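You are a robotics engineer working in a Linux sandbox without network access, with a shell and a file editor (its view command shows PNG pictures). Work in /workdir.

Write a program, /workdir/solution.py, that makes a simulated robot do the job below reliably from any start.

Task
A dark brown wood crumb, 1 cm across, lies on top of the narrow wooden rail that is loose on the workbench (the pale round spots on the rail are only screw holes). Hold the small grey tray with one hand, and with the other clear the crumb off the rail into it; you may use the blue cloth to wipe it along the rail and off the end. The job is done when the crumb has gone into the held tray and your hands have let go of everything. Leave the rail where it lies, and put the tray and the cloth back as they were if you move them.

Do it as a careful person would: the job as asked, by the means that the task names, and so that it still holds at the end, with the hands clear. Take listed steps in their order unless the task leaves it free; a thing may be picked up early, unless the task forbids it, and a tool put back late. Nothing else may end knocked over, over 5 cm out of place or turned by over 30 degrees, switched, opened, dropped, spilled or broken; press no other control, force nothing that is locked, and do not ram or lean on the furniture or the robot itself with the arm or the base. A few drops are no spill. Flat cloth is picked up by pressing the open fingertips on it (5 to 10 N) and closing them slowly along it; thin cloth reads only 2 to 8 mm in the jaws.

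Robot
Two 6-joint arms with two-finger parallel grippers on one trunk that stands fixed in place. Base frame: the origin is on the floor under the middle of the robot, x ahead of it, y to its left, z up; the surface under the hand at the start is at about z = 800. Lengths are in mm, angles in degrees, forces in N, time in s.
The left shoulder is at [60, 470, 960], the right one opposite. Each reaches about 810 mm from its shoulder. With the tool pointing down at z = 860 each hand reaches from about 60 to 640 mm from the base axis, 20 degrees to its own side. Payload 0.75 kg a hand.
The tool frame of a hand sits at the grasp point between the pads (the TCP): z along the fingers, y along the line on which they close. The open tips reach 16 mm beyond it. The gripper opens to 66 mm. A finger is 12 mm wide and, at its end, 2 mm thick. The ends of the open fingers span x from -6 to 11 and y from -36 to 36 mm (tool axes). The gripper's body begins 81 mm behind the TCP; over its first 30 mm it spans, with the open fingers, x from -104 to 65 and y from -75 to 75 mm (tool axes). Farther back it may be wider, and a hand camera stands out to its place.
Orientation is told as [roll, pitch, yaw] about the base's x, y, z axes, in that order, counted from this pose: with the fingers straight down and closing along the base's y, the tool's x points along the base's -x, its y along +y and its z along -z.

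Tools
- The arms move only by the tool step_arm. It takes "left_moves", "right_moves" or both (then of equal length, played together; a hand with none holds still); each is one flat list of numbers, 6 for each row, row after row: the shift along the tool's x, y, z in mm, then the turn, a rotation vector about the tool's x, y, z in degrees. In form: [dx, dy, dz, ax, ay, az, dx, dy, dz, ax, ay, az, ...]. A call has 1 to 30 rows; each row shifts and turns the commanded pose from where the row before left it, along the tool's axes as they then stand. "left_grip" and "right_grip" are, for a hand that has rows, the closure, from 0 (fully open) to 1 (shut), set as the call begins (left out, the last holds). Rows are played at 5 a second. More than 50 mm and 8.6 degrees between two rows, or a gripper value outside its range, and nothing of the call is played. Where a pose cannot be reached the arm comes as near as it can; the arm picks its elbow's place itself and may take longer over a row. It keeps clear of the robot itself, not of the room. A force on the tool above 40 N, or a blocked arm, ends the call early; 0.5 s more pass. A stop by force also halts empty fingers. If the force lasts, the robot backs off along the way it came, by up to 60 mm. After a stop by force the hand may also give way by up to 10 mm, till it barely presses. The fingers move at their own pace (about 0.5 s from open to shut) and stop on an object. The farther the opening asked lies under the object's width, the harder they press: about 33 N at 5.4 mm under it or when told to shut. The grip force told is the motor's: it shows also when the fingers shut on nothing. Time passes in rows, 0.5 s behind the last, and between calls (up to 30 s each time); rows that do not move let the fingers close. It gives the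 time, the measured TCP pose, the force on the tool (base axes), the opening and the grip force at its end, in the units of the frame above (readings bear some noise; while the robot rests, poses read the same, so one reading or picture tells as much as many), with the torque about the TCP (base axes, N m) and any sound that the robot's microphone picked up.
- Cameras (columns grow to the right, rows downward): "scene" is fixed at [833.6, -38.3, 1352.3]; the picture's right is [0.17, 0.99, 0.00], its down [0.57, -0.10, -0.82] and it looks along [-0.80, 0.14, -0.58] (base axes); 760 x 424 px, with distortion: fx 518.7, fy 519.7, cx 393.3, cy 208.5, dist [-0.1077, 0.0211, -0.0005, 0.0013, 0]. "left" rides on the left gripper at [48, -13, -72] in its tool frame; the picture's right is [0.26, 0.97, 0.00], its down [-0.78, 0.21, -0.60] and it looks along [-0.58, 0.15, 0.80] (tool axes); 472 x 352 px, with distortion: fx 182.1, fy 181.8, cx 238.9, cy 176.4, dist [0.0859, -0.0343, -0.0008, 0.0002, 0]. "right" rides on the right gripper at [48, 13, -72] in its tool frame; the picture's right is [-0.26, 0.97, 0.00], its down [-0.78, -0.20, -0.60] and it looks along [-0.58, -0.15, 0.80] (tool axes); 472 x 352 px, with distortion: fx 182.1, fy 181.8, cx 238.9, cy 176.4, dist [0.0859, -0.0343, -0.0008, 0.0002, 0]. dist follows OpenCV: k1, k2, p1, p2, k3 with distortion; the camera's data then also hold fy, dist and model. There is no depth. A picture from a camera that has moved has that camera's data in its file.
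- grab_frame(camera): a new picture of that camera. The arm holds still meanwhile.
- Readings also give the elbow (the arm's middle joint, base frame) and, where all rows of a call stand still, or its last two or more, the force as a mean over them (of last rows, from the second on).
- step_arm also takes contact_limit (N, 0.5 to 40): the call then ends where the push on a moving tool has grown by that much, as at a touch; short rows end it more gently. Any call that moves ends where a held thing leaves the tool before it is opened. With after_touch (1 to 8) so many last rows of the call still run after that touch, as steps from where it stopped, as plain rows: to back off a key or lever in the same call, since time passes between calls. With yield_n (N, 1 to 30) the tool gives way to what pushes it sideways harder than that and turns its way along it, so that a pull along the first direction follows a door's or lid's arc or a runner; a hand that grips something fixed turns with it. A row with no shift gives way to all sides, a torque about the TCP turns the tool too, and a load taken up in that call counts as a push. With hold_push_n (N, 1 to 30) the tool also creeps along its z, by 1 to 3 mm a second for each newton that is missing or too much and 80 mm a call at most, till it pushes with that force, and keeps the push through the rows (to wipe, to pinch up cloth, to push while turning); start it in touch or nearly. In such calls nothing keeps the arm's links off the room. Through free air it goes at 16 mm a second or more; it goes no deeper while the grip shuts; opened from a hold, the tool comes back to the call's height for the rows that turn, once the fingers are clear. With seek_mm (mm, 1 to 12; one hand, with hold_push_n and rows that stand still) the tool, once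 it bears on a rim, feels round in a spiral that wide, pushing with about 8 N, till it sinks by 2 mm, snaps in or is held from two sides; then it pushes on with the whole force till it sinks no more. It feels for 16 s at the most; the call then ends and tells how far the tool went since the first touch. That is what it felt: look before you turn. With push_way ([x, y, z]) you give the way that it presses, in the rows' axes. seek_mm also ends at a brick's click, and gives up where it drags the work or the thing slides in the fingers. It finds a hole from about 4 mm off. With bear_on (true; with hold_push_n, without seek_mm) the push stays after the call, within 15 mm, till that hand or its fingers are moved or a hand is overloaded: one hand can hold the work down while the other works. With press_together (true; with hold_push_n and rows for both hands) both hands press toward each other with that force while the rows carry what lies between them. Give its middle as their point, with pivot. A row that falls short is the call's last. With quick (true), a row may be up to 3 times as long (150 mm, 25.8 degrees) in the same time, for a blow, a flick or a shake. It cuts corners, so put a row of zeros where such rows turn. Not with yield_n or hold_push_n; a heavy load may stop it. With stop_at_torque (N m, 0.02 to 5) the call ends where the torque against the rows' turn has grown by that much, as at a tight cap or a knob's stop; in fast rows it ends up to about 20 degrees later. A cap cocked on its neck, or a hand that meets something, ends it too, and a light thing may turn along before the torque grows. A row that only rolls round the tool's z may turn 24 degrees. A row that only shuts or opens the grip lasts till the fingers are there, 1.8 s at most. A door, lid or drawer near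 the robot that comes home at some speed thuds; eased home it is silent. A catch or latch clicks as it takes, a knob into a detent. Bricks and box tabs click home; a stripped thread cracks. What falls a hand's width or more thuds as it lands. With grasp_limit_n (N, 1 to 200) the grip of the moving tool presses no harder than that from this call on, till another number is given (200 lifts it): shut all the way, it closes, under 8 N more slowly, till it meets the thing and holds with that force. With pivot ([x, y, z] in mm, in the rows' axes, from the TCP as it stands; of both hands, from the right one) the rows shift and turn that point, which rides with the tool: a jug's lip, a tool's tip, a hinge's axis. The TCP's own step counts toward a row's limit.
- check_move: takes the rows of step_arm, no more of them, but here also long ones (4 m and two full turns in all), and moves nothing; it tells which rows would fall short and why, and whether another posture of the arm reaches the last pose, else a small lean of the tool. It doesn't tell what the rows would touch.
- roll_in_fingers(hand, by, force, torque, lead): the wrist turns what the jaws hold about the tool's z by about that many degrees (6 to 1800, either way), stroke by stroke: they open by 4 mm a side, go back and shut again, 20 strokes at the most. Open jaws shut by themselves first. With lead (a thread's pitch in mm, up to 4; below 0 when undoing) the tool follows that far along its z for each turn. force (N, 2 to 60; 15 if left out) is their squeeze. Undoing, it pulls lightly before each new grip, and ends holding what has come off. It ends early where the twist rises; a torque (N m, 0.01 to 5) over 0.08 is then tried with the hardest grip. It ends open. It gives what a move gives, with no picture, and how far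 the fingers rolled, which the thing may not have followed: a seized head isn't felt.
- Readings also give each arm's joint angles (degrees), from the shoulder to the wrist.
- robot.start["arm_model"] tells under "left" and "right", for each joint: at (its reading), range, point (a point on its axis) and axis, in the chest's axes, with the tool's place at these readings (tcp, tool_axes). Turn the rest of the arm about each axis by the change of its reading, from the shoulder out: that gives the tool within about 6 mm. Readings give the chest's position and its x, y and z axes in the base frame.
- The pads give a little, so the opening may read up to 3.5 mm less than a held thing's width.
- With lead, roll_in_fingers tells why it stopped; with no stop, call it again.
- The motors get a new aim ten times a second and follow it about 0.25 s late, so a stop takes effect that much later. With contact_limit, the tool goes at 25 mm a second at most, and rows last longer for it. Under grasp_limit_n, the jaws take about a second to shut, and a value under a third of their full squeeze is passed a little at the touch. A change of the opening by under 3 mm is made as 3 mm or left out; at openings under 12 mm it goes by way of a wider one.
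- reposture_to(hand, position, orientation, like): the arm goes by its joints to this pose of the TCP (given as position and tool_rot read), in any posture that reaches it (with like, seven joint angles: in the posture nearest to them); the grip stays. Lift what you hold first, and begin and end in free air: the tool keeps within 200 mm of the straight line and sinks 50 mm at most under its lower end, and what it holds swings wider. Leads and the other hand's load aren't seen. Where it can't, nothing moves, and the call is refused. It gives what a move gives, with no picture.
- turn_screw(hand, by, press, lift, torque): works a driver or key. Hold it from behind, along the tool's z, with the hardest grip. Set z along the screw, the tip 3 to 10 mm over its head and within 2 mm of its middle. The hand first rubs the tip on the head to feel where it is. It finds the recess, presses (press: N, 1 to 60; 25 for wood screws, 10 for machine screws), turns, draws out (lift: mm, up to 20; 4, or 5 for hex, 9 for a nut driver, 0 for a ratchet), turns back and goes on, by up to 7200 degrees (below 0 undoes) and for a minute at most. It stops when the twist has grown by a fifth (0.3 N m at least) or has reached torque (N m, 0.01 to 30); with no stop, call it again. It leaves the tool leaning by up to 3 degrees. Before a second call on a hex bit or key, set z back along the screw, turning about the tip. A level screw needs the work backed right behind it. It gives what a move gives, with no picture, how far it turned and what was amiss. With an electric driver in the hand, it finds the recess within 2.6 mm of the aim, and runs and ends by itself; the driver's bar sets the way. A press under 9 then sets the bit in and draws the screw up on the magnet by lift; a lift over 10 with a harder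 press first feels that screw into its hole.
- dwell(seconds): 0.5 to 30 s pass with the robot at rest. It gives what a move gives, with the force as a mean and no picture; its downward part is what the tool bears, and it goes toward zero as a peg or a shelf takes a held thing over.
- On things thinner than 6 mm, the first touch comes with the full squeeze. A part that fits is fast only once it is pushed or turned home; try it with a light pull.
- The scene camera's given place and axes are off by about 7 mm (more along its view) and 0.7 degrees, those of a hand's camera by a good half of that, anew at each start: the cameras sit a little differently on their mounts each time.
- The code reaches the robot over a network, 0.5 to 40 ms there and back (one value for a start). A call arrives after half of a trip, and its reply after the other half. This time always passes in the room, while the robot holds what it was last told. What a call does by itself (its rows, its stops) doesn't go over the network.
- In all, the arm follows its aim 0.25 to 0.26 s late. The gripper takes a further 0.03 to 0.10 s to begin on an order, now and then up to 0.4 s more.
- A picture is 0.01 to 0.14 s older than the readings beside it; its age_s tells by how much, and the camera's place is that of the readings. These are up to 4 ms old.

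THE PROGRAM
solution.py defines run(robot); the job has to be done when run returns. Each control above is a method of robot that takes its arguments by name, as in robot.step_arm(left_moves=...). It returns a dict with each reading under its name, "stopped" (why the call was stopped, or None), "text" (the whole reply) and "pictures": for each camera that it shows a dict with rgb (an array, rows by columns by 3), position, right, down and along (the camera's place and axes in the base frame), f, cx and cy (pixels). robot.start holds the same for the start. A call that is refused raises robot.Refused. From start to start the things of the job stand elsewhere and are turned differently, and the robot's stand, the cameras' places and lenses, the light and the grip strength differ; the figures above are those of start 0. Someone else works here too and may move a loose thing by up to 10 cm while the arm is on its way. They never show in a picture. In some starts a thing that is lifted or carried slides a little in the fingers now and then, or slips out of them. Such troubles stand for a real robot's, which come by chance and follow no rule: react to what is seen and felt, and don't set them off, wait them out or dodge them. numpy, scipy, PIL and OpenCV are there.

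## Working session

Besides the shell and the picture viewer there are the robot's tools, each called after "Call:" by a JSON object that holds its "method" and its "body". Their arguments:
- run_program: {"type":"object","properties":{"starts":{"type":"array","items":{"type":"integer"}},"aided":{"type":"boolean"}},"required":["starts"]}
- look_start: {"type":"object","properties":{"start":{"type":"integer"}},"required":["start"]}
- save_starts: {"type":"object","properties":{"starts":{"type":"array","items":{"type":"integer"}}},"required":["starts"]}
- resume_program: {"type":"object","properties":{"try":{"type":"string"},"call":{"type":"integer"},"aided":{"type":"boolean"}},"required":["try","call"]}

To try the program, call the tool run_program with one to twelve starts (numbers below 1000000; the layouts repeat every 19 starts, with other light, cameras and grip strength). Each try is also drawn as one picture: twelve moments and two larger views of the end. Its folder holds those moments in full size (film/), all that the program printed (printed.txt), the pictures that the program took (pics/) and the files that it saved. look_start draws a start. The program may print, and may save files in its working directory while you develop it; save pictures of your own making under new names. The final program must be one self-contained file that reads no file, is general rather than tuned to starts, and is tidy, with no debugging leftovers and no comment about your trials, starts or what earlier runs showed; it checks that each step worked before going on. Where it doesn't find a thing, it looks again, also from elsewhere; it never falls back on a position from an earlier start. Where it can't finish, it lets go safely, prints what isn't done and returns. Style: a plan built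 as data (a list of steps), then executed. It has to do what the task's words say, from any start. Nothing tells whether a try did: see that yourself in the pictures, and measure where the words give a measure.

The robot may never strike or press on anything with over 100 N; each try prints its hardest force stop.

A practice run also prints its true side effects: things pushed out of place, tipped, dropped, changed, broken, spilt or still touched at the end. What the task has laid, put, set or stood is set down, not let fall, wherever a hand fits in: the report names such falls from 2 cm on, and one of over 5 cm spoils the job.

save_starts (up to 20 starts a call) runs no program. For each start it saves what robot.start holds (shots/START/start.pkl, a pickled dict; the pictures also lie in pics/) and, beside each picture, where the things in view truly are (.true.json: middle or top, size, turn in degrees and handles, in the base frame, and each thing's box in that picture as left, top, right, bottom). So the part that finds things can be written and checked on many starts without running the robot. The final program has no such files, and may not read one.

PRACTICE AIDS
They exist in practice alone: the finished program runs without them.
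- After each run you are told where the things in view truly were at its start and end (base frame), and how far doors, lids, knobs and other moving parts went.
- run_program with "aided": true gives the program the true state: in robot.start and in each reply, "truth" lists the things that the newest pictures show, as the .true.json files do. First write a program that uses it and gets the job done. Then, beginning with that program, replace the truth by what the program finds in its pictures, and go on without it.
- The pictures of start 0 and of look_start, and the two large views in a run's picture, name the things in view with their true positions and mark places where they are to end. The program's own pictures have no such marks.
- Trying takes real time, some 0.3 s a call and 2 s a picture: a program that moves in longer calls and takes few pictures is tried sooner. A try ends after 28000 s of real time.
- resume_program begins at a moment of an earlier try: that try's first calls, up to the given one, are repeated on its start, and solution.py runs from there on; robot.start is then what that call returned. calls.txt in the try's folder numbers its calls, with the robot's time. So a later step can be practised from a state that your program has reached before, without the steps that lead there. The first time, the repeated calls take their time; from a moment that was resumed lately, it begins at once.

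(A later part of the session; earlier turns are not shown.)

```bash
cd /workdir/dev; cat p4_job.py
```

```text
# ---------------------------------------------------------------- choosing poses

TRAY_JAWS, SWEEP_JAWS, PINCH_JAWS = 34.0, 26.0, 19.0
TRAY_LIFT, TRAY_PITCH = 18.0, 6.0       # the tray when carried, and when held against the rail
WAITING_GAP = 48.0                      # between the rail's end and the tray, before the two are lined up
BLADE = np.array([3.6, -SWEEP_JAWS / 2, 0.0])   # the middle of the sweeping fingertip's edge, in tool axes
RUN_UP, PUSH, SHORT_PUSH, FOLLOW_THROUGH = 13.0, 18.0, 11.0, 14.0
STAND_FRONT, STAND_TOP = 195.0, 865.0   # the robot's own stand


def room_for_hand(hand, width, rail):
    """The least distance from a hand at this pose to the rail and to the robot's stand; below zero if it is in them."""
    rings = ((-1.2, 8.4, 3.0, 0.0), (-5.0, 13.0, 10.0, -18.0), (-8.5, 18.0, 17.0, -38.0), (-13.0, 31.0, 23.0, -60.0))
    fingers = [[x, side * (width / 2 + y), z] for *xs, y, z in rings for x in xs for side in (-1, 1)]
    points = hand.at(fingers + [[x, y, -97.0] for x in (-104, 0, 65) for y in (-75, -40, 0, 40, 75)])
    back, across = rail.local(points)
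    off_rail = np.column_stack([np.maximum(-back, back - RAIL[0]), np.abs(across) - RAIL[1] / 2, points[:, 2] - rail.end[2]])
    off_stand = points[:, [0, 2]] - [STAND_FRONT, STAND_TOP]
    return min((np.linalg.norm(np.maximum(off, 0), axis=1) + np.minimum(off.max(1), 0)).min() for off in (off_rail, off_stand))


def tray_grips():
    """The ways to pinch one of the tray's walls, leaning along it, as poses in the tray's axes."""
    for wall in (0, 90, 180, 270):
        out, behind = (TRAY[1] / 2, 26.0) if wall % 180 else (TRAY[0] / 2, 10.0)
        for heading in (wall - 90, wall + 90):
            for lean in (34.0, 27.0):
                yield Pose(way(wall) * (out - 1.5) - way(heading) * behind + UP * (TRAY[2] - 22.0), leaning(heading, lean))


def mouth_of(grip):
    """The middle of the rim that a gripping hand points to, with x leading out over it, in the tray's axes."""
    facing = 90.0 * round(grip.heading / 90.0)
    return Pose(way(facing) * TRAY / 2 + UP * TRAY[2], turn(UP * facing))


def waiting_pose(tray, grip, rail):
    """The lifted tray with its mouth toward the rail's end. It keeps the tilt that it showed on the bench."""
    mouth = tray @ mouth_of(grip)
    R = mouth.R @ turn(UP * wrap(rail.heading + 180 - mouth.heading))
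    return Pose(np.r_[rail.at(-WAITING_GAP, 10.0)[:2], mouth.p[2] + TRAY_LIFT], R) @ mouth_of(grip).inverse()


def choose_grip(arm, tray, home, rail, cloth):
    def merit(grip):
        hand = tray @ grip
        turning = abs(wrap(hand.heading - rail.heading - 180))
        if turning > 115:
            return -np.inf
        at_rail = (waiting_pose(tray, grip, rail) @ grip).shifted(-way(rail.heading) * WAITING_GAP)
        ease = min(arm.ease(pose) for pose in (hand, backed_off(hand, 130), home @ grip, at_rail))
        worst = min(ease, 0.6 * min(room_for_hand(pose @ grip, TRAY_JAWS, rail) for pose in (tray, home)), 24.0)
        by_cloth = (np.linalg.norm(cloth - grip.p, axis=1) < 28).any()
        return worst + (worst > 0) * (abs(grip.p[1]) / 10 + 20 * grip.R[2, 0] - turning / 45 - 7 * by_cloth)

    grip = max(tray_grips(), key=merit)
    log('grip choice', grip.p, round((tray @ grip).heading), 'lean', round(np.degrees(np.arcsin(grip.R[2, 0]))), 'merit', round(merit(grip), 1))
    if merit(grip) <= 0:
        raise Setback("no wall of the tray can be taken")
    return grip


def backed_off(hand, by):
    return hand.shifted(-hand.R[:, 2] * by)


def way_round(start, goal, rail):
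    """Tray poses that lead from `start` to `goal` round the rail's end, turning only well clear of it."""
    def leaving(pose):
        back, across = rail.local(pose.p)
        short = back + np.hypot(*TRAY[:2]) / 2 + 25.0
        if short < 5:
            return [pose]
        aside = way(rail.heading + 90) * np.sign(across) * 10.0 * (abs(across) > TRAY[1] / 2)
        return [pose, pose.shifted(aside + way(rail.heading) * short)]

    return leaving(start) + leaving(goal)[::-1]


def steering(crumb, rail):
    """How far a push is turned from the rail's line, so as to bring the crumb back to the middle."""
    across = rail.local(crumb)[1]
    return -np.clip(10.0 * (across - np.clip(across, -3.0, 3.0)), -40.0, 40.0)


def behind_crumb(crumb, rail):
    """The hand's pose for a push: one fingertip on the flat of the rail behind the crumb, the other in the air."""
    steer = steering(crumb, rail)
    heading = rail.heading + steer
    R = turn(way(heading - 90) * 28.0) @ leaning(heading + 90, 0)
    spot = crumb - way(heading) * RUN_UP - UP * CRUMB_HEIGHT / 2
    across = rail.local(spot)[1]
    return Pose(spot - way(heading + 90) * (across - np.clip(across, -5.0, 5.0)) / way(steer)[0] - R @ BLADE, R)


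def round_crumb(crumb, R):
    """The hand's pose for a pinch: the crumb between the fingertips, toward their lower corner."""
    pad = np.array([3.6 - 4.5 * R[2, 0], 0.0, -2.0])
    return Pose(np.r_[(crumb - R @ pad)[:2], crumb[2] - CRUMB_HEIGHT / 2], R)


def choose_pinch(arm, crumb, rail):
    """Tool axes for a pinch, and the level way along which the fingers slide up to the crumb, clear of the rail."""
    def merit(choice):
        twist, lean, sense = choice
        hand = round_crumb(crumb, leaning(rail.heading + twist, lean))
        start = hand.shifted(-way(hand.heading) * sense * RUN_UP)
        room = min(room_for_hand(hand, PINCH_JAWS, rail) + 6.0, room_for_hand(start, PINCH_JAWS, rail))
        return min(arm.ease(start), arm.ease(start.shifted(UP * 55)), 2 * room, 16.0) - abs(twist - 90) / 45 - abs(lean - 14) / 8 + sense / 2

    twist, lean, sense = max(product((-20, -5, 25, 60, 90, 120), (-14, -6, 2, 8, 14, 20), (-1, 1)), key=merit)
    log('pinch choice', twist, lean, sense, round(merit((twist, lean, sense)), 1), rail.local(crumb))
    return leaning(rail.heading + twist, lean), way(rail.heading + twist) * sense


# ---------------------------------------------------------------- the job

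LEFT_LOOKOUTS = [Pose([410, 270, 1060], leaning(-90, 45)), Pose([340, 140, 1040], leaning(-90, 35)),
                 Pose([480, 200, 1000], leaning(-70, 35)), Pose([400, 380, 1040], leaning(-90, 35))]
RIGHT_LOOKOUTS = [Pose([400, -160, 1020], leaning(90, 42)), Pose([460, -110, 990], leaning(90, 38)),
                  Pose([360, -260, 1000], leaning(90, 42)), Pose([350, -60, 1000], leaning(90, 38))]
CRUMB_LOOKOUTS = [(55, 0, 110), (90, 12, 60), (170, 0, 70), (30, 70, 100), (60, -60, 100), (190, 70, 90), (270, 0, 90)]
CLOTH_LOOKOUTS = [Pose([x, 400, 1090], leaning(180, lean)) for x, lean in ((420, -27), (460, -35), (400, -10), (380, 10))]
DOCK_LOOKOUTS = [(20, -10, 100), (5, 15, 115), (35, 0, 85)]
TRAY_FACTS = {"tray found", "tray held", "tray brought", "tray down", "tray at the end", "tray slid"}


class Job:
    """What is known so far, and the steps that add to it. `facts` holds what has been checked to be so."""

    def __init__(self, robot):
        self.robot = robot
        self.left, self.right = Arm(robot, "left"), Arm(robot, "right")
        self.left_eye, self.right_eye = HandCamera(self.left), HandCamera(self.right)
        self.facts = set()
        self.rail = self.crumb = None           # as the right hand sees them
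        self.tray = None                        # as the left hand last saw it on the bench
        self.cloth = None                       # the cloth's points round it, in its axes
        self.home = None                        # its pose before it was first taken
        self.facing = None                      # its heading at the last check, to tell its two ends apart
        self.in_hand = None                     # its pose in the left hand's axes
        self.skew = np.zeros(3)                 # from where the left hand takes it to be to where the right sees it
        self.cloth_home = None                  # a lookout, and where the cloth's far corner showed from there
        self.specks = []                        # spots on the bench that proved not to be the crumb
        self.dock_lookouts = cycle(DOCK_LOOKOUTS)

    @property
    def held_tray(self):
        return self.left.pose @ self.in_hand

    @property
    def mouth(self):
        return mouth_of(self.in_hand.inverse())

    # -- looking

    def look_at_rail(self):
        """A picture from the right hand. It also brings the rail's place up to date."""
        view = self.right_eye.look()
        rail = find_rail(view)
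        if rail and abs(wrap(rail.heading - self.rail.heading)) < 20:
            self.rail = rail if rail.end_seen else Rail(rail.at(rail.local(self.rail.end)[0]), rail.heading, True)
        log('rail', rail and (rail.end, round(rail.heading, 1), rail.end_seen))
        return view

    def follow_tray(self, tray, point, leeway):
        """Take over a closer sighting of the standing tray, unless its `point` or its heading is far off."""
        log('follow', tray and (tray.at(point) - self.tray.at(point), tray.heading - self.tray.heading))
        if not tray or apart(tray.at(point), self.tray.at(point)) > leeway or abs(wrap(tray.heading - self.tray.heading)) > leeway:
            raise Setback("the tray is not where it was seen")
        self.tray = tray

    def sight_tray(self, view):
        """The held tray as the right hand's picture shows it."""
        levelled = turn(np.degrees(np.cross(self.tray.R[:, 2], UP))) @ self.held_tray.R
        tray = locate_tray(view, Pose(self.held_tray.p + self.skew, levelled))
        self.skew = tray.p - self.held_tray.p if tray else np.zeros(3)
        if not tray:
            raise Setback("the right hand does not see the tray")
        return tray

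    def mouth_by_rail(self, view):
        """How the held tray's mouth stands to the rail's end: the gap, the offset across it, the twist."""
        mouth = self.sight_tray(view) @ self.mouth
        lift = 0.0 if "tray down" in self.facts else (self.held_tray @ self.mouth).p[2] - (self.tray @ self.mouth).p[2]
        back, across = self.rail.local(view.slide_to(mouth.p, BENCH_Z + TRAY[2] + lift))
        twist = wrap(mouth.heading - self.rail.heading - 180)
        log('MOUTH gap %.1f across %.1f twist %.1f' % (-back + across * np.radians(twist), across, twist))
        return -back + across * np.radians(twist), across, twist

    def spot_crumb(self, view):
        """The middle of the crumb, on the rail or else on the bench, or None."""
        on_rail, on_bench = crumbs_on_rail(view, self.rail), []
        spots = [p for contrast, p in on_rail if contrast > (0.16 if self.rail.local(p)[0] > 12 else 0.28)]
        spots.sort(key=lambda p: self.rail.local(p)[0] < 8)
        if not spots:
            below = self.rail.at(self.rail.local(view.hand.p)[0], 0, CRUMB_HEIGHT / 2 - RAIL[2])
            on_bench = crumbs_on_bench(view, below, self.rail.heading, 165.0)
            spots = [p for contrast, p in on_bench if contrast > 0.5 and all(apart(p, speck) > 25 for speck in self.specks)]
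        log('spots', [(round(c, 2), np.array(self.rail.local(p))) for c, p in on_rail[:3]], [(round(c, 2), p) for c, p in on_bench[:3]])
        return spots[0] if spots else None

    def crumb_near(self, view, point, radius):
        spots = (crumbs_on_bench if "crumb fallen" in self.facts else crumbs_near)(view, point, self.rail.heading, radius)
        log('near', [(round(c, 2), p - point) for c, p in spots[:2]])
        if not spots or spots[0][0] < 0.18:
            raise Setback("the crumb has moved")
        return spots[0][1]

    def look_into_tray(self, view):
        """Look for the crumb in the held tray: with the left hand, then in this picture from the right."""
        if crumb_in_tray(self.check_tray_held(), self.held_tray) or crumb_in_tray(view, self.sight_tray(view)):
            self.facts.add("crumb in tray")

    def check_tray_held(self):
        """Measure how the tray sits in the left hand; it may have slid, or slipped out. Returns the picture."""
        view = self.left_eye.look()
        if self.left.width < 0.8:
            self.facts -= TRAY_FACTS
            self.facing += wrap(self.held_tray.heading - self.facing) / 2
            raise Setback("the tray is not in the hand")
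        tray = locate_held_tray(view, view.hand @ self.in_hand)
        if tray:
            self.in_hand = view.hand.inverse() @ tray
        grip, self.facing = self.in_hand.inverse(), self.held_tray.heading
        log('in hand', bool(tray), 'width', self.left.width, grip.p, 'lean %.1f' % np.degrees(np.arcsin(grip.R[2, 0])))
        if grip.p[2] > TRAY[2] - 13.0 or not 15 < np.degrees(np.arcsin(grip.R[2, 0])) < 46:
            self.facts.add("tray slid")
            raise Setback("the tray has slid in the fingers")
        return view

    def check_tray_home(self, view, leeway):
        """The standing tray as this picture shows it, if it is within `leeway` of its old place."""
        tray = locate_tray(view, self.home)
        if not tray or apart(tray.p, self.home.p) > leeway or abs(wrap(tray.heading - self.home.heading)) > leeway * 2 / 3:
            self.facts.discard("tray back")
            raise Setback("the tray does not stand as it stood")
        return tray

    def check_crumb_held(self):
        if not 1.5 < self.right.width < 10.0:
            self.facts -= {"crumb found", "crumb fallen", "crumb held"}
            raise Setback("the crumb is not in the fingers")

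    # -- moving

    def raise_hand(self, arm, height):
        """Straight up, till the fingertips are so high over the bench."""
        short = BENCH_Z + height - arm.pose.p[2]
        if short > 3:
            arm.move(arm.pose.shifted(UP * short), pace=8.0)

    def look_from(self, back, across, height):
        """Look down from so high over the rail, with the open fingers to either side of it."""
        self.raise_hand(self.right, 75.0)
        if self.right.width < OPEN - 5:
            self.right.grip(OPEN)
        self.right.move(Pose(self.rail.at(back, across, height), leaning(self.rail.heading, 30)))
        return self.look_at_rail()

    def make_room(self):
        """Take the right hand back along the rail, away from the tray."""
        if self.rail.local(self.right.pose.p)[0] < 150:
            self.raise_hand(self.right, 75.0)
            self.right.move(Pose(self.rail.at(180, 0, 90), leaning(self.rail.heading, 25)))

    def move_tray(self, goal, pace):
        self.left.move(goal @ self.in_hand.inverse(), pace, about=self.in_hand.p)

    def leave_rail_end(self):
        if "tray down" in self.facts:
            self.facts -= {"tray down", "tray at the end"}
            self.left.move(self.left.pose.shifted(way(self.rail.heading) * 14 + UP * 10), pace=4.0)

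    def release_tray(self):
        self.left.touch_down(56.0)
        self.left.grip(TRAY_JAWS)
        self.facts -= TRAY_FACTS
        self.left.move(backed_off(self.left.pose, 55).shifted(UP * 5), pace=8.0)

    def carry_tray(self, goal):
        self.leave_rail_end()
< truncated lines 285-340 >
...kout)
            tray = search_tray(self.left_eye.look())
            if tray:
                self.left.move(Pose(tray.p + [0, 85, 150], leaning(-90, 32)))
                view = self.left_eye.look()
                tray = locate_tray(view, tray)
            if tray:
                flipped = self.facing is not None and abs(wrap(tray.heading - self.facing)) > 90
                self.tray = Pose(tray.p, tray.R @ turn(UP * (180 if flipped else 0)))
                self.facing, self.cloth = self.tray.heading, self.tray.local(cloth_round(view, tray.p, 130.0))
                if not self.home and (np.abs(self.cloth[:, :2]) < TRAY[:2] / 2 + 7.0).all(1).any():
                    self.facts.add("cloth at the tray")
                return self.facts.add("tray found")
        raise Setback("the tray is not to be seen")

    def note_cloth(self):
        """The cloth touches the tray and may come along with it, so see first where its far corner lies."""
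        self.facts.discard("tray found")
        self.facts.add("cloth looked at")
        for lookout in CLOTH_LOOKOUTS:
            self.left.move(lookout)
            corner = far_corner(self.left_eye.look(), self.tray.p)
            if corner is not None:
                self.cloth_home = lookout, corner
                return self.facts.add("cloth noted")
        raise Setback("the cloth's far corner is not to be seen")

    def take_tray(self):
        grip = choose_grip(self.left, self.tray, self.home or self.tray, self.rail, self.cloth)
        self.facts.discard("tray found")
        for distance, leeway in ((130, 35.0), (55, 15.0), (0, 9.0)):
            self.left.move(backed_off(self.tray @ grip, distance), pace=20.0 if distance else 7.0)
            view = self.left_eye.look()
            tray = locate_tray(view, self.tray) if distance else fit_tray(view, self.tray, (8, 8, 4, 1.5, 1.5, 8))[0]
            self.follow_tray(tray, grip.p, leeway)
            if self.left.width > TRAY_JAWS + 5:
                self.left.grip(TRAY_JAWS)
        self.home = self.home or self.tray
        self.left.grip(0.0, wait=5)
        self.in_hand = grip.inverse()
        self.facts |= {"tray found", "tray held"}
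        self.left.move(self.left.pose.shifted(UP * TRAY_LIFT), pace=4.0)
        self.check_tray_held()

    def set_tray_down(self):
        """Level the tray and let go of it, right where it is."""
        self.make_room()
        self.leave_rail_end()
        level = self.tray.R @ turn(UP * (self.held_tray.heading - self.tray.heading))
        self.move_tray(Pose(self.held_tray.p + UP * 6, level), 4.0)
        self.release_tray()

    def bring_tray(self):
        self.carry_tray(waiting_pose(self.tray, self.in_hand.inverse(), self.rail))
        self.facts.add("tray brought")

    def find_crumb(self):
        for lookout in CRUMB_LOOKOUTS:
            view = self.look_from(*lookout)
            if "crumb touched" in self.facts and lookout[0] < 60:
                self.look_into_tray(view)
            if "crumb in tray" in self.facts:
                return
            self.crumb = self.spot_crumb(view)
            if self.crumb is not None and self.crumb[2] > self.rail.end[2]:
                return self.facts.add("crumb found")
            if self.crumb is not None and "tray down" not in self.facts:
                return self.facts.update({"crumb found", "crumb fallen"})
            if "tray down" in self.facts and (self.crumb is not None or lookout[0] > 100):
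                self.facts.discard("tray brought")
                raise Setback("the crumb is neither on the rail nor in the tray")
        self.specks = []
        raise Setback("the crumb is not to be seen")

    def set_tray_to_end(self):
        """The right camera sees both the rail's end and the tray, and so guides the left hand."""
        view = self.look_from(*next(self.dock_lookouts))
        self.facts.discard("tray brought")
        for _ in range(4):
            gap, across, twist = self.mouth_by_rail(view)
            mouth = self.held_tray @ self.mouth
            level = (self.tray @ self.mouth).R @ turn(UP * wrap(mouth.heading - twist - (self.tray @ self.mouth).heading))
            goal = mouth.p - way(self.rail.heading) * (gap - 16.0) - way(self.rail.heading + 90) * across
            goal = Pose(np.r_[goal[:2], (self.tray @ self.mouth).p[2] + 14.0], level @ turn([0, TRAY_PITCH, 0]))
            if apart(goal.p, mouth.p) < 7 and np.linalg.norm(turn_of(goal.R.T @ mouth.R)) < 3:
                break
            self.move_tray(goal @ self.mouth.inverse(), 6.0)
            view = self.look_at_rail()
        else:
            raise Setback("the tray does not line up with the rail")
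        self.facts.add("tray down")
        self.left.touch_down(56.0)
        for _ in range(3):
            gap, across, _ = self.mouth_by_rail(self.look_at_rail())
            sideways = np.clip(across, -gap / 2, gap / 2) if gap > 5 else 0.0
            if gap > 0.5:
                self.left.glide(-way(self.rail.heading) * min(gap + 1.0, 25.0) - way(self.rail.heading + 90) * sideways)
            if gap < 5:
                self.check_tray_held()
                return self.facts.update({"tray brought", "tray at the end"})
        raise Setback("the tray does not come up to the rail's end")

    def sweep_crumb(self):
        """A few short pushes toward the rail's end, with a look before each. The last goes over the end."""
        self.raise_hand(self.right, 75.0)
        self.right.grip(SWEEP_JAWS)
        view = self.come_down(lambda crumb: behind_crumb(crumb, self.rail))
        ahead, aside = way(self.right.goal.heading - 90), way(self.right.goal.heading)
        steer, touch = wrap(self.right.goal.heading - 90 - self.rail.heading), self.right.pose.at(BLADE)[2]
        view, expected = self.right_eye.look(), view.slide_to(self.crumb, touch + 1.2)
        crumb = self.crumb_near(view, expected, 11.0)
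        rail = rail_beside(view, Rail(self.rail.end + crumb - self.crumb, self.rail.heading, True), crumb)
        self.facts.add("crumb touched")
        for _ in range(3):
            back, across = rail.local(crumb)
            log('TOUCH', crumb - self.right.pose.at(BLADE), 'steer %.0f back %.1f across %.1f' % (steer, back, across))
            push = PUSH if max(abs(steer), abs(steering(crumb, rail))) < 18 else SHORT_PUSH
            crumb = self.line_up(crumb, BLADE, aside, touch)
            self.check_tray_held()
            run_up = (crumb - self.right.pose.at(BLADE)) @ ahead
            if back < push + 12 and abs(across + back * np.tan(np.radians(steer))) < 8:
                self.facts.discard("crumb found")
                self.right.glide(ahead * (run_up + back + FOLLOW_THROUGH), pace=12.0)
                break
            self.right.glide(ahead * (run_up + push), pace=5.0)
            self.right.glide(-ahead * 9.0)
            self.crumb = crumb + ahead * push - rail.end + self.rail.end
            view = self.right_eye.look()
            crumb = self.crumb_near(view, crumb + ahead * push, 14.0)
            rail = rail_beside(view, rail, crumb)
            self.crumb = crumb - rail.end + self.rail.end
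            if abs(steering(crumb, rail) - steer) > 18:
                break
        self.right.move(self.right.pose.shifted(UP * 25), pace=6.0)
        if "crumb found" not in self.facts:
            self.look_into_tray(self.right_eye.look())

    def pinch_crumb(self):
        """Touch down short of the crumb, slide the fingertips to either side of it, and close them gently."""
        self.raise_hand(self.right, 75.0)
        self.right.grip(PINCH_JAWS)
        R, ahead = choose_pinch(self.right, self.crumb, self.rail)
        view = self.come_down(lambda crumb: round_crumb(crumb, R).shifted(-ahead * RUN_UP))
        touch = self.right.pose.p[2]
        crumb = self.crumb_near(self.right_eye.look(), view.slide_to(self.crumb, touch + 1.2), 11.0)
        crumb = self.line_up(crumb, np.zeros(3), R[:, 1], touch)
        self.facts.add("crumb touched")
        for _ in range(2):
            self.right.glide(ahead * ((round_crumb(crumb, R).p - self.right.pose.p) @ ahead))
        log('PINCH', self.right.pose.p[2] - touch, 'miss', (round_crumb(crumb, R).p - self.right.pose.p) @ R, self.right_eye.look() and '')
        self.right.grip(0.0, force=5.0, wait=6)
        self.check_crumb_held()
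        self.facts.add("crumb held")
        self.right.move(self.right.pose.shifted(UP * (TRAY_LIFT + TRAY[2] + 14) - ahead * RUN_UP), pace=6.0)

    def set_crumb_in_tray(self):
        R = leaning(self.rail.heading - 15, 32)
        self.right.move(Pose(self.rail.at(-15, 20, TRAY_LIFT + 12), R), pace=10.0)
        self.check_crumb_held()
        mouth = self.sight_tray(self.right_eye.look()) @ self.mouth
        for height in (14.0, -20.0):
            self.right.move(Pose(mouth.at([-32.0, 0.0, height]), R), pace=6.0)
        self.check_tray_held()
        self.right.grip(15.0)
        self.facts -= {"crumb found", "crumb fallen", "crumb held"}
        self.right.move(backed_off(self.right.pose, 60).shifted(UP * 15), pace=8.0)
        if crumb_in_tray(self.check_tray_held(), self.held_tray):
            self.facts.add("crumb in tray")

    def put_tray_back(self):
        self.make_room()
        self.carry_tray(self.home.shifted(UP * TRAY_LIFT))
        self.move_tray(self.home.shifted(UP * 10), 3.0)
        self.release_tray()
        self.facts.discard("cloth back")
        self.check_tray_home(self.left_eye.look(), 15.0)
        self.facts.add("tray back")

    def draw_cloth_back(self):
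        """If the cloth has come along with the tray, press on it near its far corner and slide it back."""
        lookout, home = self.cloth_home
        self.raise_hand(self.left, 120.0)
        self.left.grip(OPEN)
        self.left.move(lookout)
        corner = far_corner(self.left_eye.look(), self.home.p)
        if corner is None or apart(corner, home) > 200:
            raise Setback("the cloth's far corner is not to be seen")
        if apart(corner, home) < 18:
            return self.facts.add("cloth back")
        spot = corner + (self.home.p - corner) * 90.0 / apart(corner, self.home.p)
        self.left.grip(12.0)
        for height, pace in ((100, 25.0), (28, 10.0)):
            self.left.move(Pose(spot + UP * height, leaning(180, 0)), pace)
        self.left.touch_down(56.0)
        self.left.glide(-UP * 3.0)
        self.left.glide(home - corner, pace=6.0)
        self.left.move(self.left.pose.shifted(UP * 25), pace=5.0)

    def check_crumb(self):
        self.raise_hand(self.left, 70.0)
        self.left.grip(OPEN)
        for heading in (-90, -125, -55):
            lookout = Pose(self.home.p - way(heading) * 70 + UP * 100, leaning(heading, 28))
            if self.left.ease(lookout) > 0:
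                self.left.move(lookout)
                view = self.left_eye.look()
                if crumb_in_tray(view, self.check_tray_home(view, 28.0), blurred=True):
                    return self.facts.add("crumb seen")
        self.facts -= {"crumb in tray", "tray back"}
        raise Setback("the crumb does not show in the tray")

    def clear_hands(self):
        for arm in (self.right, self.left):
            self.raise_hand(arm, 170.0)
            arm.grip(OPEN)
        self.facts.add("hands clear")

    def take_stock(self):
        """After a setback: find out what the hands still hold."""
        reply = self.robot.dwell(seconds=0.5)
        self.left.read(reply)
        self.right.read(reply)
        for fact, check in (("crumb held", self.check_crumb_held), ("tray held", self.check_tray_held)):
            try:
                if fact in self.facts:
                    check()
            except Setback as setback:
                print("Setback:", setback)

    def let_go(self):
        """Give up safely: set down what is held, and lift the hands."""
        def set_crumb_down():
            self.right.move(Pose(self.rail.at(60, 0, 20), leaning(self.rail.heading - 5, 14)), pace=8.0)
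            self.right.touch_down(36.0)
            self.right.grip(PINCH_JAWS)

        for fact, action in (("crumb held", set_crumb_down), ("tray held", self.put_tray_back), ("tray held", self.set_tray_down)):
            try:
                if fact in self.facts:
                    action()
            except (Setback, self.robot.Refused) as setback:
                print("Setback:", setback)
        for arm in (self.right, self.left):
            try:
                self.raise_hand(arm, 170.0)
            except (Setback, self.robot.Refused) as setback:
                print("Setback:", setback)


# A step is due when all the facts under `given` hold and none under `unless`. The first step that is due
# is done next, so after a setback the plan goes on from wherever the checks have put it.
Step = namedtuple("Step", "name action given unless tries")
PLAN = [
    Step("find the rail", Job.find_rail, [], ["rail found"], 2),
    Step("set the slid tray down", Job.set_tray_down, ["tray slid"], [], 8),
    Step("find the tray", Job.find_tray, [], ["tray found", "tray back"], 12),
    Step("note how the cloth lies", Job.note_cloth, ["cloth at the tray"], ["cloth looked at"], 1),
    Step("take hold of the tray", Job.take_tray, [], ["tray held", "tray back"], 12),
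    Step("bring the tray to the rail", Job.bring_tray, [], ["tray brought", "crumb in tray"], 12),
    Step("find the crumb", Job.find_crumb, [], ["crumb found", "crumb in tray"], 12),
    Step("pick up the fallen crumb", Job.pinch_crumb, ["crumb fallen"], ["crumb held"], 10),
    Step("set the fallen crumb in the tray", Job.set_crumb_in_tray, ["crumb held"], [], 6),
    Step("hold the tray against the rail's end", Job.set_tray_to_end, [], ["tray at the end", "crumb in tray"], 8),
    Step("sweep the crumb into the tray", Job.sweep_crumb, [], ["crumb in tray"], 15),
    Step("put the tray back", Job.put_tray_back, [], ["tray back"], 8),
    Step("draw the cloth back", Job.draw_cloth_back, ["cloth noted"], ["cloth back"], 8),
    Step("see that the crumb is still in the tray", Job.check_crumb, [], ["crumb seen"], 4),
    Step("clear the hands", Job.clear_hands, [], ["hands clear"], 3),
]


def run(robot):
    job, tried = Job(robot), Counter()
    while True:
        due = [step for step in PLAN if job.facts.issuperset(step.given) and job.facts.isdisjoint(step.unless)]
        if not due:
            print("Done: the crumb is in the tray, and the tray is back in its place.")
            return
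        step = due[0]
        tried[step.name] += 1
        if tried[step.name] > step.tries:
            job.let_go()
            print("Not done:", "; ".join(step.name for step in due))
            return
        log('STEP', step.name)
        try:
            step.action(job)
        except (Setback, robot.Refused) as setback:
            log('SETBACK', setback)
            print("Setback (%s): %s" % (step.name, setback))
            job.take_stock()
```

```bash
cd /workdir/dev; sed -n 283,343p p4_job.py; cat p1_motion.py
```

```text
    def carry_tray(self, goal):
        self.leave_rail_end()
        start = Pose(np.r_[self.held_tray.p[:2], goal.p[2]], self.held_tray.R)
        for pose in way_round(start, goal, self.rail):
            self.move_tray(pose, 10.0)
        self.check_tray_held()

    def come_down(self, pose_for):
        """Bring the right hand down to `pose_for(crumb)` in two looks. Returns the lower one's picture."""
        self.right.move(pose_for(self.crumb).shifted(UP * 55), pace=18.0)
        before, self.crumb = self.crumb, self.spot_crumb(self.look_at_rail())
        if self.crumb is None or abs(self.crumb[2] - before[2]) > RAIL[2] / 2:
            self.specks += [before] if "crumb fallen" in self.facts else []
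            self.facts -= {"crumb found", "crumb fallen"}
            raise Setback("the crumb is not where it was seen")
        if apart(self.crumb, before) > 30:
            raise Setback("the crumb has moved")
        self.right.move(pose_for(self.crumb).shifted(UP * 18), pace=10.0)
        view = self.right_eye.look()
        before, self.crumb = self.crumb, self.crumb_near(view, self.crumb, 11.0)
        self.rail = Rail(self.rail.end + self.crumb - before, self.rail.heading, True)
        self.right.glide(pose_for(self.crumb).p + UP * 14 - self.right.goal.p)
        self.right.touch_down(36.0)
        return view

    def line_up(self, crumb, edge, aside, height):
        """Slide the fingertips' point `edge` sideways till it is in line with the crumb, and keep it down at `height`.

        Returns the crumb's place, which is looked at anew after a longer slide."""
        for _ in range(5):
            tip = self.right.pose.at(edge)
            miss, lift = (crumb - tip) @ aside, max(tip[2] - height - 0.5, 0.0)
            log('line up %.1f %.1f' % (miss, tip[2] - height))
            if abs(miss) < 1.2 and lift < 1.0:
                break
            self.right.glide(aside * miss * 0.8 - UP * lift)
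            if abs(miss) > 4.0:
                crumb = self.crumb_near(self.right_eye.look(), crumb, 9.0)
        return crumb

    # -- the steps

    def find_rail(self):
        for lookout in RIGHT_LOOKOUTS:
            self.right.move(lookout)
            self.rail = find_rail(self.right_eye.look())
            if self.rail and self.rail.end_seen:
                self.look_from(90, 0, 100)
                return self.facts.add("rail found")
        raise Setback("the rail's end is not to be seen")

    def find_tray(self):
        self.make_room()
        self.raise_hand(self.left, 90.0)
        if self.left.width < OPEN - 5:
            self.left.grip(OPEN)
        for lookout in LEFT_LOOKOUTS:
            self.left.move(lookout)
            tray = search_tray(self.left_eye.look())
            if tray:
                self.left.move(Pose(tray.p + [0, 85, 150], leaning(-90, 32)))
"""Clear a wood crumb off a rail into a tray.

The left hand takes the tray by one wall and holds it like a dustpan against the rail's end. The right
hand sweeps the crumb along the rail with one fingertip, off the end and into the tray. The tray then
goes back to its place. A crumb that misses the tray is pinched off the bench and set down in it.

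Lengths are in mm and angles in degrees. A hand's position is the point between its fingertips. Each
hand steers by its own camera, so that the error in its readings drops out as it comes near.
"""
from collections import Counter, namedtuple
from itertools import cycle, product

import cv2
import numpy as np
from scipy import ndimage
from scipy.optimize import least_squares
from scipy.spatial.transform import Rotation

UP = np.array([0.0, 0.0, 1.0])
TIP = np.array([0.0, 0.0, 16.0])        # from the TCP to the fingertips, in tool axes
OPEN = 66.0
BENCH_Z = 800.0
TRAY = np.array([130.0, 90.0, 32.0])
TRAY_CORNER, TRAY_FLARE, TRAY_WALL = 10.0, 1.0, 2.0
RAIL = np.array([641.0, 32.0, 38.0])
RAIL_TOP_WIDTH = 27.0
CRUMB_HEIGHT = 5.0


class Setback(Exception):
    """A step did not work out."""


# ---------------------------------------------------------------- geometry

def turn(vector):
    return Rotation.from_rotvec(vector, degrees=True).as_matrix()


def turn_of(matrix):
    return Rotation.from_matrix(matrix).as_rotvec(degrees=True)


def way(heading):
    return np.array([np.cos(np.radians(heading)), np.sin(np.radians(heading)), 0.0])


def wrap(angle):
    return (angle + 180.0) % 360.0 - 180.0


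def apart(a, b):
    """The level distance between two points."""
    return float(np.linalg.norm((a - b)[:2]))


def leaning(heading, lean):
    """Tool axes that point down and `lean` degrees toward `heading`, with the camera on that side."""
    s, c = np.sin(np.radians(lean)), np.cos(np.radians(lean))
    x, z = way(heading) * c + UP * s, way(heading) * s - UP * c
    return np.column_stack([x, np.cross(z, x), z])


class Pose:
    """A place and three axes. The tray's are the middle of its underside and its long side, short side and up."""

    def __init__(self, p, R):
        self.p, self.R = np.array(p, float), np.array(R, float)

    def at(self, local):
        return self.p + np.asarray(local, float) @ self.R.T

    def local(self, point):
        return (np.asarray(point, float) - self.p) @ self.R

    def __matmul__(self, other):
        return Pose(self.at(other.p), self.R @ other.R)

    def inverse(self):
        return Pose(-self.p @ self.R, self.R.T)

    def shifted(self, by):
        return Pose(self.p + by, self.R)

    @property
    def heading(self):
        return np.degrees(np.arctan2(self.R[1, 0], self.R[0, 0]))


# ---------------------------------------------------------------- arms

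class Chain:
    """Forward and inverse kinematics of one arm."""

    def __init__(self, model, chest):
        self.used = [i for i, axis in enumerate(model["axis"]) if np.linalg.norm(axis) > 0.5]
        self.q0 = np.array(model["at"], float)[self.used]
        self.range = np.array(model["range"], float)[self.used]
        self.axes = np.array(model["axis"], float)[self.used]
        self.axes /= np.linalg.norm(self.axes, axis=1)[:, None]
        self.points = np.array(model["point"], float)[self.used] + chest
        self.R0 = Rotation.from_matrix(np.array(model["tool_axes"], float).T).as_matrix()
        self.p0 = np.array(model["tcp"], float) + chest + self.R0 @ TIP

    def forward(self, q):
        """The hand's pose and the Jacobian at the joint angles q."""
        R, t, axes, points = np.eye(3), np.zeros(3), [], []
        for axis, point, T in zip(self.axes, self.points, turn(self.axes * (q - self.q0)[:, None])):
            axes.append(R @ axis)
            points.append(R @ point + t)
            t, R = t + R @ (point - T @ point), R @ T
        p, axes = R @ self.p0 + t, np.array(axes)
        return Pose(p, R @ self.R0), np.vstack([np.radians(np.cross(axes, p - np.array(points))).T, axes.T])

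    def inverse(self, goal, seed):
        q = np.array(seed, float)
        for _ in range(40):
            pose, J = self.forward(q)
            miss = np.r_[goal.p - pose.p, turn_of(goal.R @ pose.R.T)]
            if np.abs(miss).max() < 0.005:
                return q
            step = np.linalg.solve(J.T @ J + 1e-4 * np.eye(6), J.T @ miss)
            q += step * min(1.0, 15.0 / np.abs(step).max())
        return None


class Arm:
    """One arm, moved along joint paths with the dead band of each joint's friction made up for."""

    def __init__(self, robot, side):
        self.robot, self.side = robot, side
        self.chain = Chain(robot.start["arm_model"][side], np.array(robot.start["chest position"], float))
        self.read(robot.start)
        self.aim = self.goal = self.pose
        self.before, self.offset, self.sense = self.q, np.zeros(6), np.zeros(6)

    def read(self, reply):
        side = self.side
        R = Rotation.from_euler("xyz", reply[side + "_tool_rot"], degrees=True).as_matrix() @ np.diag([-1.0, 1.0, -1.0])
        self.pose = Pose(np.array(reply[side + "_position"], float) + R @ TIP, R)
        self.width = reply[side + "_gripper_width"]
        joints = np.array(reply[side + "_joint angles"], float)[self.chain.used]
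        q = self.chain.inverse(self.pose, joints)
        self.q = joints if q is None else q

    def ease(self, goal):
        """How many degrees this pose keeps from the joints' stops, a straight elbow and a straight wrist."""
        q = self.chain.inverse(goal, self.q)
        if q is None:
            return -90.0
        return min((q - self.chain.range[:, 0]).min(), (self.chain.range[:, 1] - q).min(), q[2] - 25.0, q[4] - 12.0)

    def lead(self, q):
        """How far each joint's command has to run ahead of q. The shoulder's share grows with its load."""
        load = np.clip(q[1] / 30.0, -0.3, 1.6)
        middle = np.array([0.05, -0.05 - 0.5 * load, 0.0, 0.0, -0.1, 0.0])
        half = np.array([0.1, 1.0 + 0.25 * load, 0.22, 0.08, 0.2, 0.05])
        return middle + self.offset + half * self.sense

    def play(self, aims, **options):
        """Command these poses in turn. Returns False if the robot stopped on the way."""
        rows = []
        for aim in aims:
            shift, spin = aim.at(-TIP) - self.aim.at(-TIP), turn_of(self.aim.R.T @ aim.R)
            n = int(max(np.linalg.norm(shift) / 48.0, np.linalg.norm(spin) / 8.3)) + 1
            rows += [np.r_[(self.aim.R @ turn(spin * i / n)).T @ shift / n, spin / n] for i in range(n)]
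            self.aim = aim
        for k in range(0, len(rows), 30):
            reply = self.robot.step_arm(**{self.side + "_moves": np.ravel(rows[k:k + 30]).tolist()}, **options)
            self.read(reply)
            if reply["stopped"]:
                log('STOP', self.side, reply["stopped"])
                self.aim, self.offset = self.pose, np.zeros(6)
                return False
        return True

    def follow(self, path, turn_back=True):
        aims = []
        for q in path:
            moving = np.abs(q - self.before) > 0.06
            self.sense = np.where(moving & turn_back, np.sign(q - self.before), self.sense)
            self.before = np.where(moving, q, self.before)
            aims.append(self.chain.forward(q + self.lead(q))[0])
        if not self.play(aims):
            raise Setback("the %s hand was stopped on its way" % self.side)

    def line(self, start, goal, pace, about):
        """Joint angles on the way to `goal`. The point `about` (tool axes) goes straight, some `pace` mm a step."""
        shift, spin = goal.at(about) - start.at(about), turn_of(goal.R @ start.R.T)
        n = int(max(np.linalg.norm(shift) / pace, np.linalg.norm(spin) / min(6.0, pace / 2.5)) * 1.25) + 1
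        path, q = [], self.q
        for s in np.arange(1, n + 1) / n:
            s = 0.5 * s + 0.5 * s * s * (3 - 2 * s)
            R = turn(spin * s) @ start.R
            q = self.chain.inverse(Pose(start.at(about) + shift * s - R @ about, R), q)
            if q is None or (q < self.chain.range[:, 0]).any() or (q > self.chain.range[:, 1]).any():
                raise Setback("the %s hand does not reach %s" % (self.side, goal.p.round()))
            path.append(q)
        self.goal = goal
        return path

    def move(self, goal, pace=25.0, about=(0.0, 0.0, 0.0)):
        """Go straight to `goal` through free air, and learn from what the joints fall short."""
        path, self.before = self.line(self.pose, goal, pace, about), self.q
        self.follow(path)
        self.offset = np.clip(self.offset + 0.6 * np.clip(path[-1] - self.q, -1.0, 1.0), -2.5, 2.5)
        log('move', self.side, goal.p.round(1), 'err', (self.pose.p - goal.p).round(1), 'q', self.q.round(0), 'off', self.offset.round(1))

    def glide(self, by, pace=4.0, turn_back=True):
        """Shift the last goal, with no correction: the hand goes on bearing on what it touches."""
        self.follow(self.line(self.goal, self.goal.shifted(by), pace, np.zeros(3)), turn_back)
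        log('glide', self.side, self.goal.p.round(1), 'err', (self.pose.p - self.goal.p).round(1))

    def touch_down(self, depth):
        """Sink till the hand stalls on something, `depth` mm at most, then ease off so that it rests lightly."""
        self.glide(-4.0 * UP)
        heights, stalled = [self.pose.p[2]], 0.0
        for _ in range(int(depth / 2) - 2):
            self.glide(-2.0 * UP)
            heights.append(self.pose.p[2])
            stalled = stalled + 2.0 if heights[-2] - heights[-1] < 0.8 else 0.0
            if stalled >= 6.0 and heights[-1] > self.goal.p[2] + 3.5:
                return self.glide(UP * (stalled - 1.0), turn_back=False)
        raise Setback("the %s hand does not touch down" % self.side)

    def grip(self, width, force=200.0, wait=2):
        self.play([self.aim] * wait, **{self.side + "_grip": float(1.0 - width / OPEN), "grasp_limit_n": force})
        log('grip', self.side, width, '->', self.width)
```

```bash
cd /workdir/dev; cat p0_debug.py p2_camera.py; cat env.py ed.py cl.py lg.sh crop.py
```

```text
import pickle
import numpy as np
np.set_printoptions(suppress=True, linewidth=220, precision=1)
def log(*a):
    with open('log.txt', 'a') as f: print(' '.join(str(x) for x in a).replace('array', '').replace('np.float64', ''), file=f)
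SHOTS = [0]
def keep(reply, side, width, tag=''):
    SHOTS[0] += 1
    pickle.dump(dict(pic=reply['pictures'][side], truth=reply.get('truth'), width=width, side=side, tag=tag), open('v%03d_%s.pkl' % (SHOTS[0], side), 'wb'))
    T = {t['name']: t for t in reply.get('truth') or []}
    log('LOOK', SHOTS[0], side, tag, *['%s %s %d %d' % (n[-4:], [int(v) for v in T[n]['centre']], T[n]['yaw'], T[n]['tilt']) for n in ('screw tray', 'bung chip') if n in T])


# ---------------------------------------------------------------- pictures

def sample(image, pixels):
    grid = np.asarray(pixels, np.float32)
    shape = grid.shape[:-1]
    grid = grid.reshape(-1, shape[-1], 2)
    out = cv2.remap(np.asarray(image, np.float32), grid[..., 0], grid[..., 1], cv2.INTER_LINEAR, borderMode=cv2.BORDER_REPLICATE)
    return out.reshape(shape + image.shape[2:])


def plane_grid(centre, heading, along, across):
    """Points of a level grid: columns run along `heading`, rows across it."""
    return centre + along[None, :, None] * way(heading) + across[:, None, None] * way(heading + 90)


class View:
    """One picture with its camera's place, and its pixels sorted by colour relative to the bench."""

    def __init__(self, picture):
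        self.rgb = np.asarray(picture["rgb"], np.float32)
        self.K = np.array([[picture["f"], 0, picture["cx"]], [0, picture.get("fy", picture["f"]), picture["cy"]], [0, 0, 1.0]])
        self.dist = np.array(picture.get("dist", np.zeros(5)), float)
        self.origin = np.array(picture["position"], float)
        self.axes = Rotation.from_matrix(np.array([picture[k] for k in ("right", "down", "along")], float)).as_matrix()
        self.free = np.ones(self.rgb.shape[:2], np.uint8)
        self.sort_colours()

    def sort_colours(self):
        logs = np.log(cv2.GaussianBlur(self.rgb, (0, 0), 1.0) + 6.0)
        tones = np.dstack([logs[..., 2] - logs[..., 0], logs[..., 0] + logs[..., 2] - 2 * logs[..., 1], logs.mean(2)])
        spots = self.project(plane_grid(np.array([430.0, 0.0, BENCH_Z]), 0, np.arange(-200, 200, 5.0), np.arange(-500, 400, 5.0)))
        seen = sample(tones, spots)[self.inside(spots)]
        if len(seen) < 200:
            seen = tones[::4, ::4].reshape(-1, 3)
        seen = seen[seen[:, 2] > np.percentile(seen[:, 2], 95) - 0.6]
        seen = seen[seen[:, 0] < np.percentile(seen[:, 0], 5) + 0.35]
        self.bench_tone = np.median(seen[seen[:, 1] < np.percentile(seen[:, 1], 20) + 0.06], 0)
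        self.blue, self.red, self.light = np.moveaxis(tones - self.bench_tone, 2, 0)
        red = cv2.GaussianBlur(self.red, (0, 0), 1.0)
        self.bench = (red < 0.05) & (self.blue < 0.28) & (self.light > -0.9)
        self.brown = (red >= 0.05) & (self.blue < 0.22) & (self.light < 0.1)
        self.grey = (self.blue > 0.28) & (self.blue < 0.95) & (self.light > -0.75)

    def project(self, points):
        local = (np.asarray(points, float) - self.origin) @ self.axes.T
        depth = np.maximum(local[..., 2], 1e-3)
        x, y = local[..., 0] / depth, local[..., 1] / depth
        k1, k2, p1, p2, k3 = self.dist
        r2 = x * x + y * y
        gain = 1 + r2 * (k1 + r2 * (k2 + r2 * k3))
        u = self.K[0, 0] * (x * gain + 2 * p1 * x * y + p2 * (r2 + 2 * x * x)) + self.K[0, 2]
        v = self.K[1, 1] * (y * gain + p1 * (r2 + 2 * y * y) + 2 * p2 * x * y) + self.K[1, 2]
        return np.where((r2 < 3.2)[..., None], np.stack([u, v], -1), -1000.0)

    def slide_to(self, point, z):
        """The point at height z that is seen in the same direction as `point`."""
        ray = point - self.origin
        return self.origin + ray * (z - self.origin[2]) / ray[2]

    def inside(self, pixels):
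        h, w = self.rgb.shape[:2]
        return (pixels[..., 0] > 2) & (pixels[..., 0] < w - 3) & (pixels[..., 1] > 2) & (pixels[..., 1] < h - 3)

    def shows(self, pixels):
        return self.inside(pixels) & (sample(self.free, pixels) > 0.99)

    def edges(self, signal, pixels, normals, reach):
        """Where `signal` drops most steeply along each normal, and by how much."""
        steps = np.arange(-reach, reach + 0.01, 0.25)
        line = pixels[:, None] + normals[:, None] * steps[None, :, None]
        drop = sample(signal, line - normals[:, None]) - sample(signal, line + normals[:, None])
        best = drop.argmax(1)
        rows = np.arange(len(pixels))
        return line[rows, best], np.where((best > 0) & (best < len(steps) - 1), drop[rows, best], 0.0)


def outward_normals(pixels, ahead):
    tangents = ahead - pixels
    tangents /= np.maximum(np.linalg.norm(tangents, axis=-1, keepdims=True), 1e-9)
    return np.stack([-tangents[..., 1], tangents[..., 0]], -1)


class HandCamera:
    """A hand's camera. Its true seat on the hand is found from where the open fingertips show."""

    OUTLINE = np.array([[12.5, 9.2, -18.0], [8.4, 2.7, 0.0], [8.4, 0.0, 0.0], [-1.2, 0.0, 0.0], [-5.2, 0.0, -22.0]])
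    PARTS = ([((-1.7, 9.0), (-0.3, 3.2), 0.5), ((-11.0, 21.5), (-0.5, 21.0), -52.0)],
             [((-11.0, 22.0), (-0.5, 22.0), -52.0), ((-13.0, 29.5), (-0.5, 25.5), -64.0),
              ((-18.0, 29.5), (-0.5, 28.0), -80.0), ((-18.0, 15.0), (-0.5, 28.0), -97.0)])

    def __init__(self, arm):
        self.arm = arm
        first = View(arm.robot.start["pictures"][arm.side])
        self.mount_p, self.mount_R = arm.pose.local(first.origin), first.axes @ arm.pose.R
        self.shift = np.zeros(3)
        self.open_views = []
        self.place(first)

    def look(self):
        reply = self.arm.robot.grab_frame(camera=self.arm.side)
        keep(reply, self.arm.side, self.arm.width)
        return self.place(View(reply["pictures"][self.arm.side]))

    def place(self, view):
        R = view.axes.T @ self.mount_R
        view.hand = Pose(view.origin - R @ self.mount_p, R)
        view.width = self.arm.width
        if view.width > 60 and len(self.open_views) < 4:
            self.open_views.append(view)
            self.calibrate()
        view.origin = view.hand.at(self.mount_p + self.shift)
        for side in (-1, 1):
            for part in self.PARTS:
                corners = np.array([[x, side * (y + view.width / 2), z] for xs, ys, z in part for x in xs for y in ys])
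                mix = np.linspace(0, 1, 25)[:, None, None, None]
                pixels = view.project(view.hand.at((corners[:, None] * mix + corners[None] * (1 - mix)).reshape(-1, 3)))
                cv2.fillConvexPoly(view.free, cv2.convexHull(pixels[pixels[:, 0] > -999].round().astype(np.int32)), 0)
        view.free = cv2.erode(view.free, np.ones((3, 3), np.uint8))
        return view

    def outline(self, view, shift):
        points, ahead = [], []
        for side in (-1, 1):
            for i, n in ((0, 8), (2, 5), (3, 8)):
                a, b = (self.OUTLINE[i:i + 2] + [0, view.width / 2, 0]) * [1, side, 1]
                points.append(a + (b - a) * ((np.arange(n) + 0.7) / (n + 0.4))[:, None])
                ahead.append(points[-1] + (b - a) * side * 0.01)
        pixels, ahead = (view.project(view.origin + (np.vstack(P) - self.mount_p - shift[..., None, :]) @ view.hand.R.T) for P in (points, ahead))
        return pixels, outward_normals(pixels, ahead)

    def calibrate(self):
        back = self.mount_p / np.linalg.norm(self.mount_p)
        up = np.cross([0, 1, 0], back)
        across = np.arange(-11, 11.1, 1.0)
        shifts = np.stack(np.meshgrid(across, across, np.arange(-9, 9.1, 2.25)), -1).reshape(-1, 3) @ np.array([up, np.cross(back, up), back])
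        score = 0
        for view in self.open_views:
            pixels, normals = self.outline(view, shifts)
            score = score + np.clip(sample(view.light, pixels + 2 * normals) - sample(view.light, pixels - 2 * normals), -0.3, 0.5).mean(1)
        shift = shifts[score.argmax()]
        for _ in range(2):
            found = []
            for view in self.open_views:
                pixels, normals = self.outline(view, shift)
                found.append((view, normals) + view.edges(-np.exp(view.light), pixels, normals, 3.0))

            def misses(x):
                return np.concatenate([((self.outline(v, x)[0] - e) * n).sum(1)[s > 0.08] for v, n, e, s in found] + [x / 6.0])

            shift = least_squares(misses, shift, loss="soft_l1", f_scale=0.5).x
        self.shift = shift
import sys, glob, json, os
for f in ('p0_debug','p1_motion','p2_camera','p3_vision','p4_job'): exec(open(f'/workdir/dev/{f}.py').read())
def start_view(s, side):
    d=pickle.load(open(f'/workdir/shots/{s}/start.pkl','rb'))
    v=View(d['pictures'][side])
    if side=='scene': return v,None,None
    R=Rotation.from_euler('xyz',d[side+'_tool_rot'],degrees=True).as_matrix()@np.diag([-1.,1,-1])
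    return v,np.array(d[side+'_position'])+R@TIP,R
def truth(s):
    T={}
    for c in ['scene','left','right']:
        for t in json.load(open(f'/workdir/shots/{s}/pics/000_{c}.true.json'))['things']: T[t['name']]=t
    return T
def tile(ims,cols,path='/tmp/a.png'):
    h=max(i.shape[0] for i in ims); w=max(i.shape[1] for i in ims)
    W=np.zeros((h*((len(ims)+cols-1)//cols),w*cols,3),np.uint8)
    for k,i in enumerate(ims):
        if i.ndim==2: i=np.dstack([i]*3)
        W[h*(k//cols):h*(k//cols)+i.shape[0],w*(k%cols):w*(k%cols)+i.shape[1]]=np.clip(i,0,255)
    cv2.imwrite(path,W[...,::-1])

def log(*a): LOG.append(a)
LOG=[]
def keep(*a): pass
class Fake:
    def __init__(s,start): s.start=start; s.q=[]
    def grab_frame(s,camera): return {'pictures':{camera:s.q.pop()}}
def rig(s):
    rb=Fake(pickle.load(open(f'/workdir/shots/{s}/start.pkl','rb')))
    return {h:HandCamera(Arm(rb,h)) for h in('left','right')}
def feed(cam,d):
    cam.arm.robot.q.append(d['pic']); cam.arm.width=d['width']; return cam.look()
def show(v,pts=(),sc=1,crop=None,mask=True):
    im=cv2.resize(np.clip(v.rgb*1.3,0,255),None,fx=sc,fy=sc,interpolation=cv2.INTER_CUBIC).clip(0,255).astype(np.uint8)
    if mask: cv2.drawContours(im,cv2.findContours(cv2.resize(v.free,None,fx=sc,fy=sc,interpolation=0),cv2.RETR_LIST,cv2.CHAIN_APPROX_NONE)[0],-1,(0,255,255),1)
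    for P,col,r in pts:
        for u in v.project(np.atleast_2d(P)):
            cv2.circle(im,tuple(np.round(((u+.5)*sc-.5)*16).astype(int).tolist()),max(r*16,8),col,1,cv2.LINE_AA,4)
    if crop: im=im[int(crop[1]*sc):int(crop[3]*sc),int(crop[0]*sc):int(crop[2]*sc)]
    return im
def load(*runs): return sum((pickle.load(open(f'/tmp/set_{r}.pkl','rb')) for r in runs),[])
def view_of(e):
    v=View(e['pic']); v.origin=e['origin']; v.free=np.unpackbits(e['free'])[:v.free.size].reshape(v.free.shape); v.hand=Pose(*e['hand']); v.width=e['width']; return v
def edit(path,pairs):
    path='/workdir/dev/'+path
    s=open(path).read()
    for a,b in pairs:
        assert s.count(a)==1,(a,s.count(a))
        s=s.replace(a,b)
    open(path,'w').write(s)
def between(path,a,b,new):
    path='/workdir/dev/'+path
    s=open(path).read(); i=s.index(a); j=s.index(b,i) if b else len(s)
    open(path,'w').write(s[:i]+new+s[j:])
exec(open('/workdir/dev/env.py').read())
for r in sys.argv[1:]:
    print(r); last=None
    for f in sorted(glob.glob(f'/workdir/runs/{r}/v*.pkl')):
        T={t['name']:t for t in pickle.load(open(f,'rb'))['truth'] or []}
        if 'microfibre cloth' in T and 'screw tray' in T:
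            t,c=T['screw tray'],T['microfibre cloth']
            s=(np.array(t['centre']).astype(int).tolist(),int(t['yaw']),t['tilt'],'corner',Pose(np.array(t['centre'])-UP*16,turn(UP*t['yaw'])).local(c['own_corners'][3]).round().astype(int).tolist(),'mid',np.array(c['centre'][:2]).astype(int).tolist(),c['lies_open'])
            if s!=last: print(' ',f.split('/')[-1][1:6],*s)
            last=s
#!/bin/bash
# lg.sh RUN pattern  -> compact log of all starts of a run
for d in /workdir/runs/$1_start*; do echo "== ${d##*/}"; grep -E "$2" $d/log.txt | sed 's/[()]//g; s/  */ /g; s/\[ /[/g' | cut -c1-${3:-150}; done
# crop.py out cols scale x0 y0 x1 y1 gain files...
import sys,pickle,cv2,numpy as np
out,cols,sc=sys.argv[1],int(sys.argv[2]),float(sys.argv[3]); x0,y0,x1,y1=map(int,sys.argv[4:8]); g=float(sys.argv[8])
ims=[]
for f in sys.argv[9:]:
    im=pickle.load(open(f,'rb'))['pic']['rgb'][y0:y1,x0:x1]
    im=cv2.resize(np.clip(im*g,0,255).astype(np.uint8),None,fx=sc,fy=sc,interpolation=cv2.INTER_CUBIC)
    cv2.putText(im,f.split('start')[-1][:-4],(3,12),0,0.4,(255,255,0),1); ims.append(im)
while len(ims)%cols: ims.append(ims[0]*0)
cv2.imwrite(out,np.vstack([np.hstack(ims[i:i+cols]) for i in range(0,len(ims),cols)])[...,::-1])
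```

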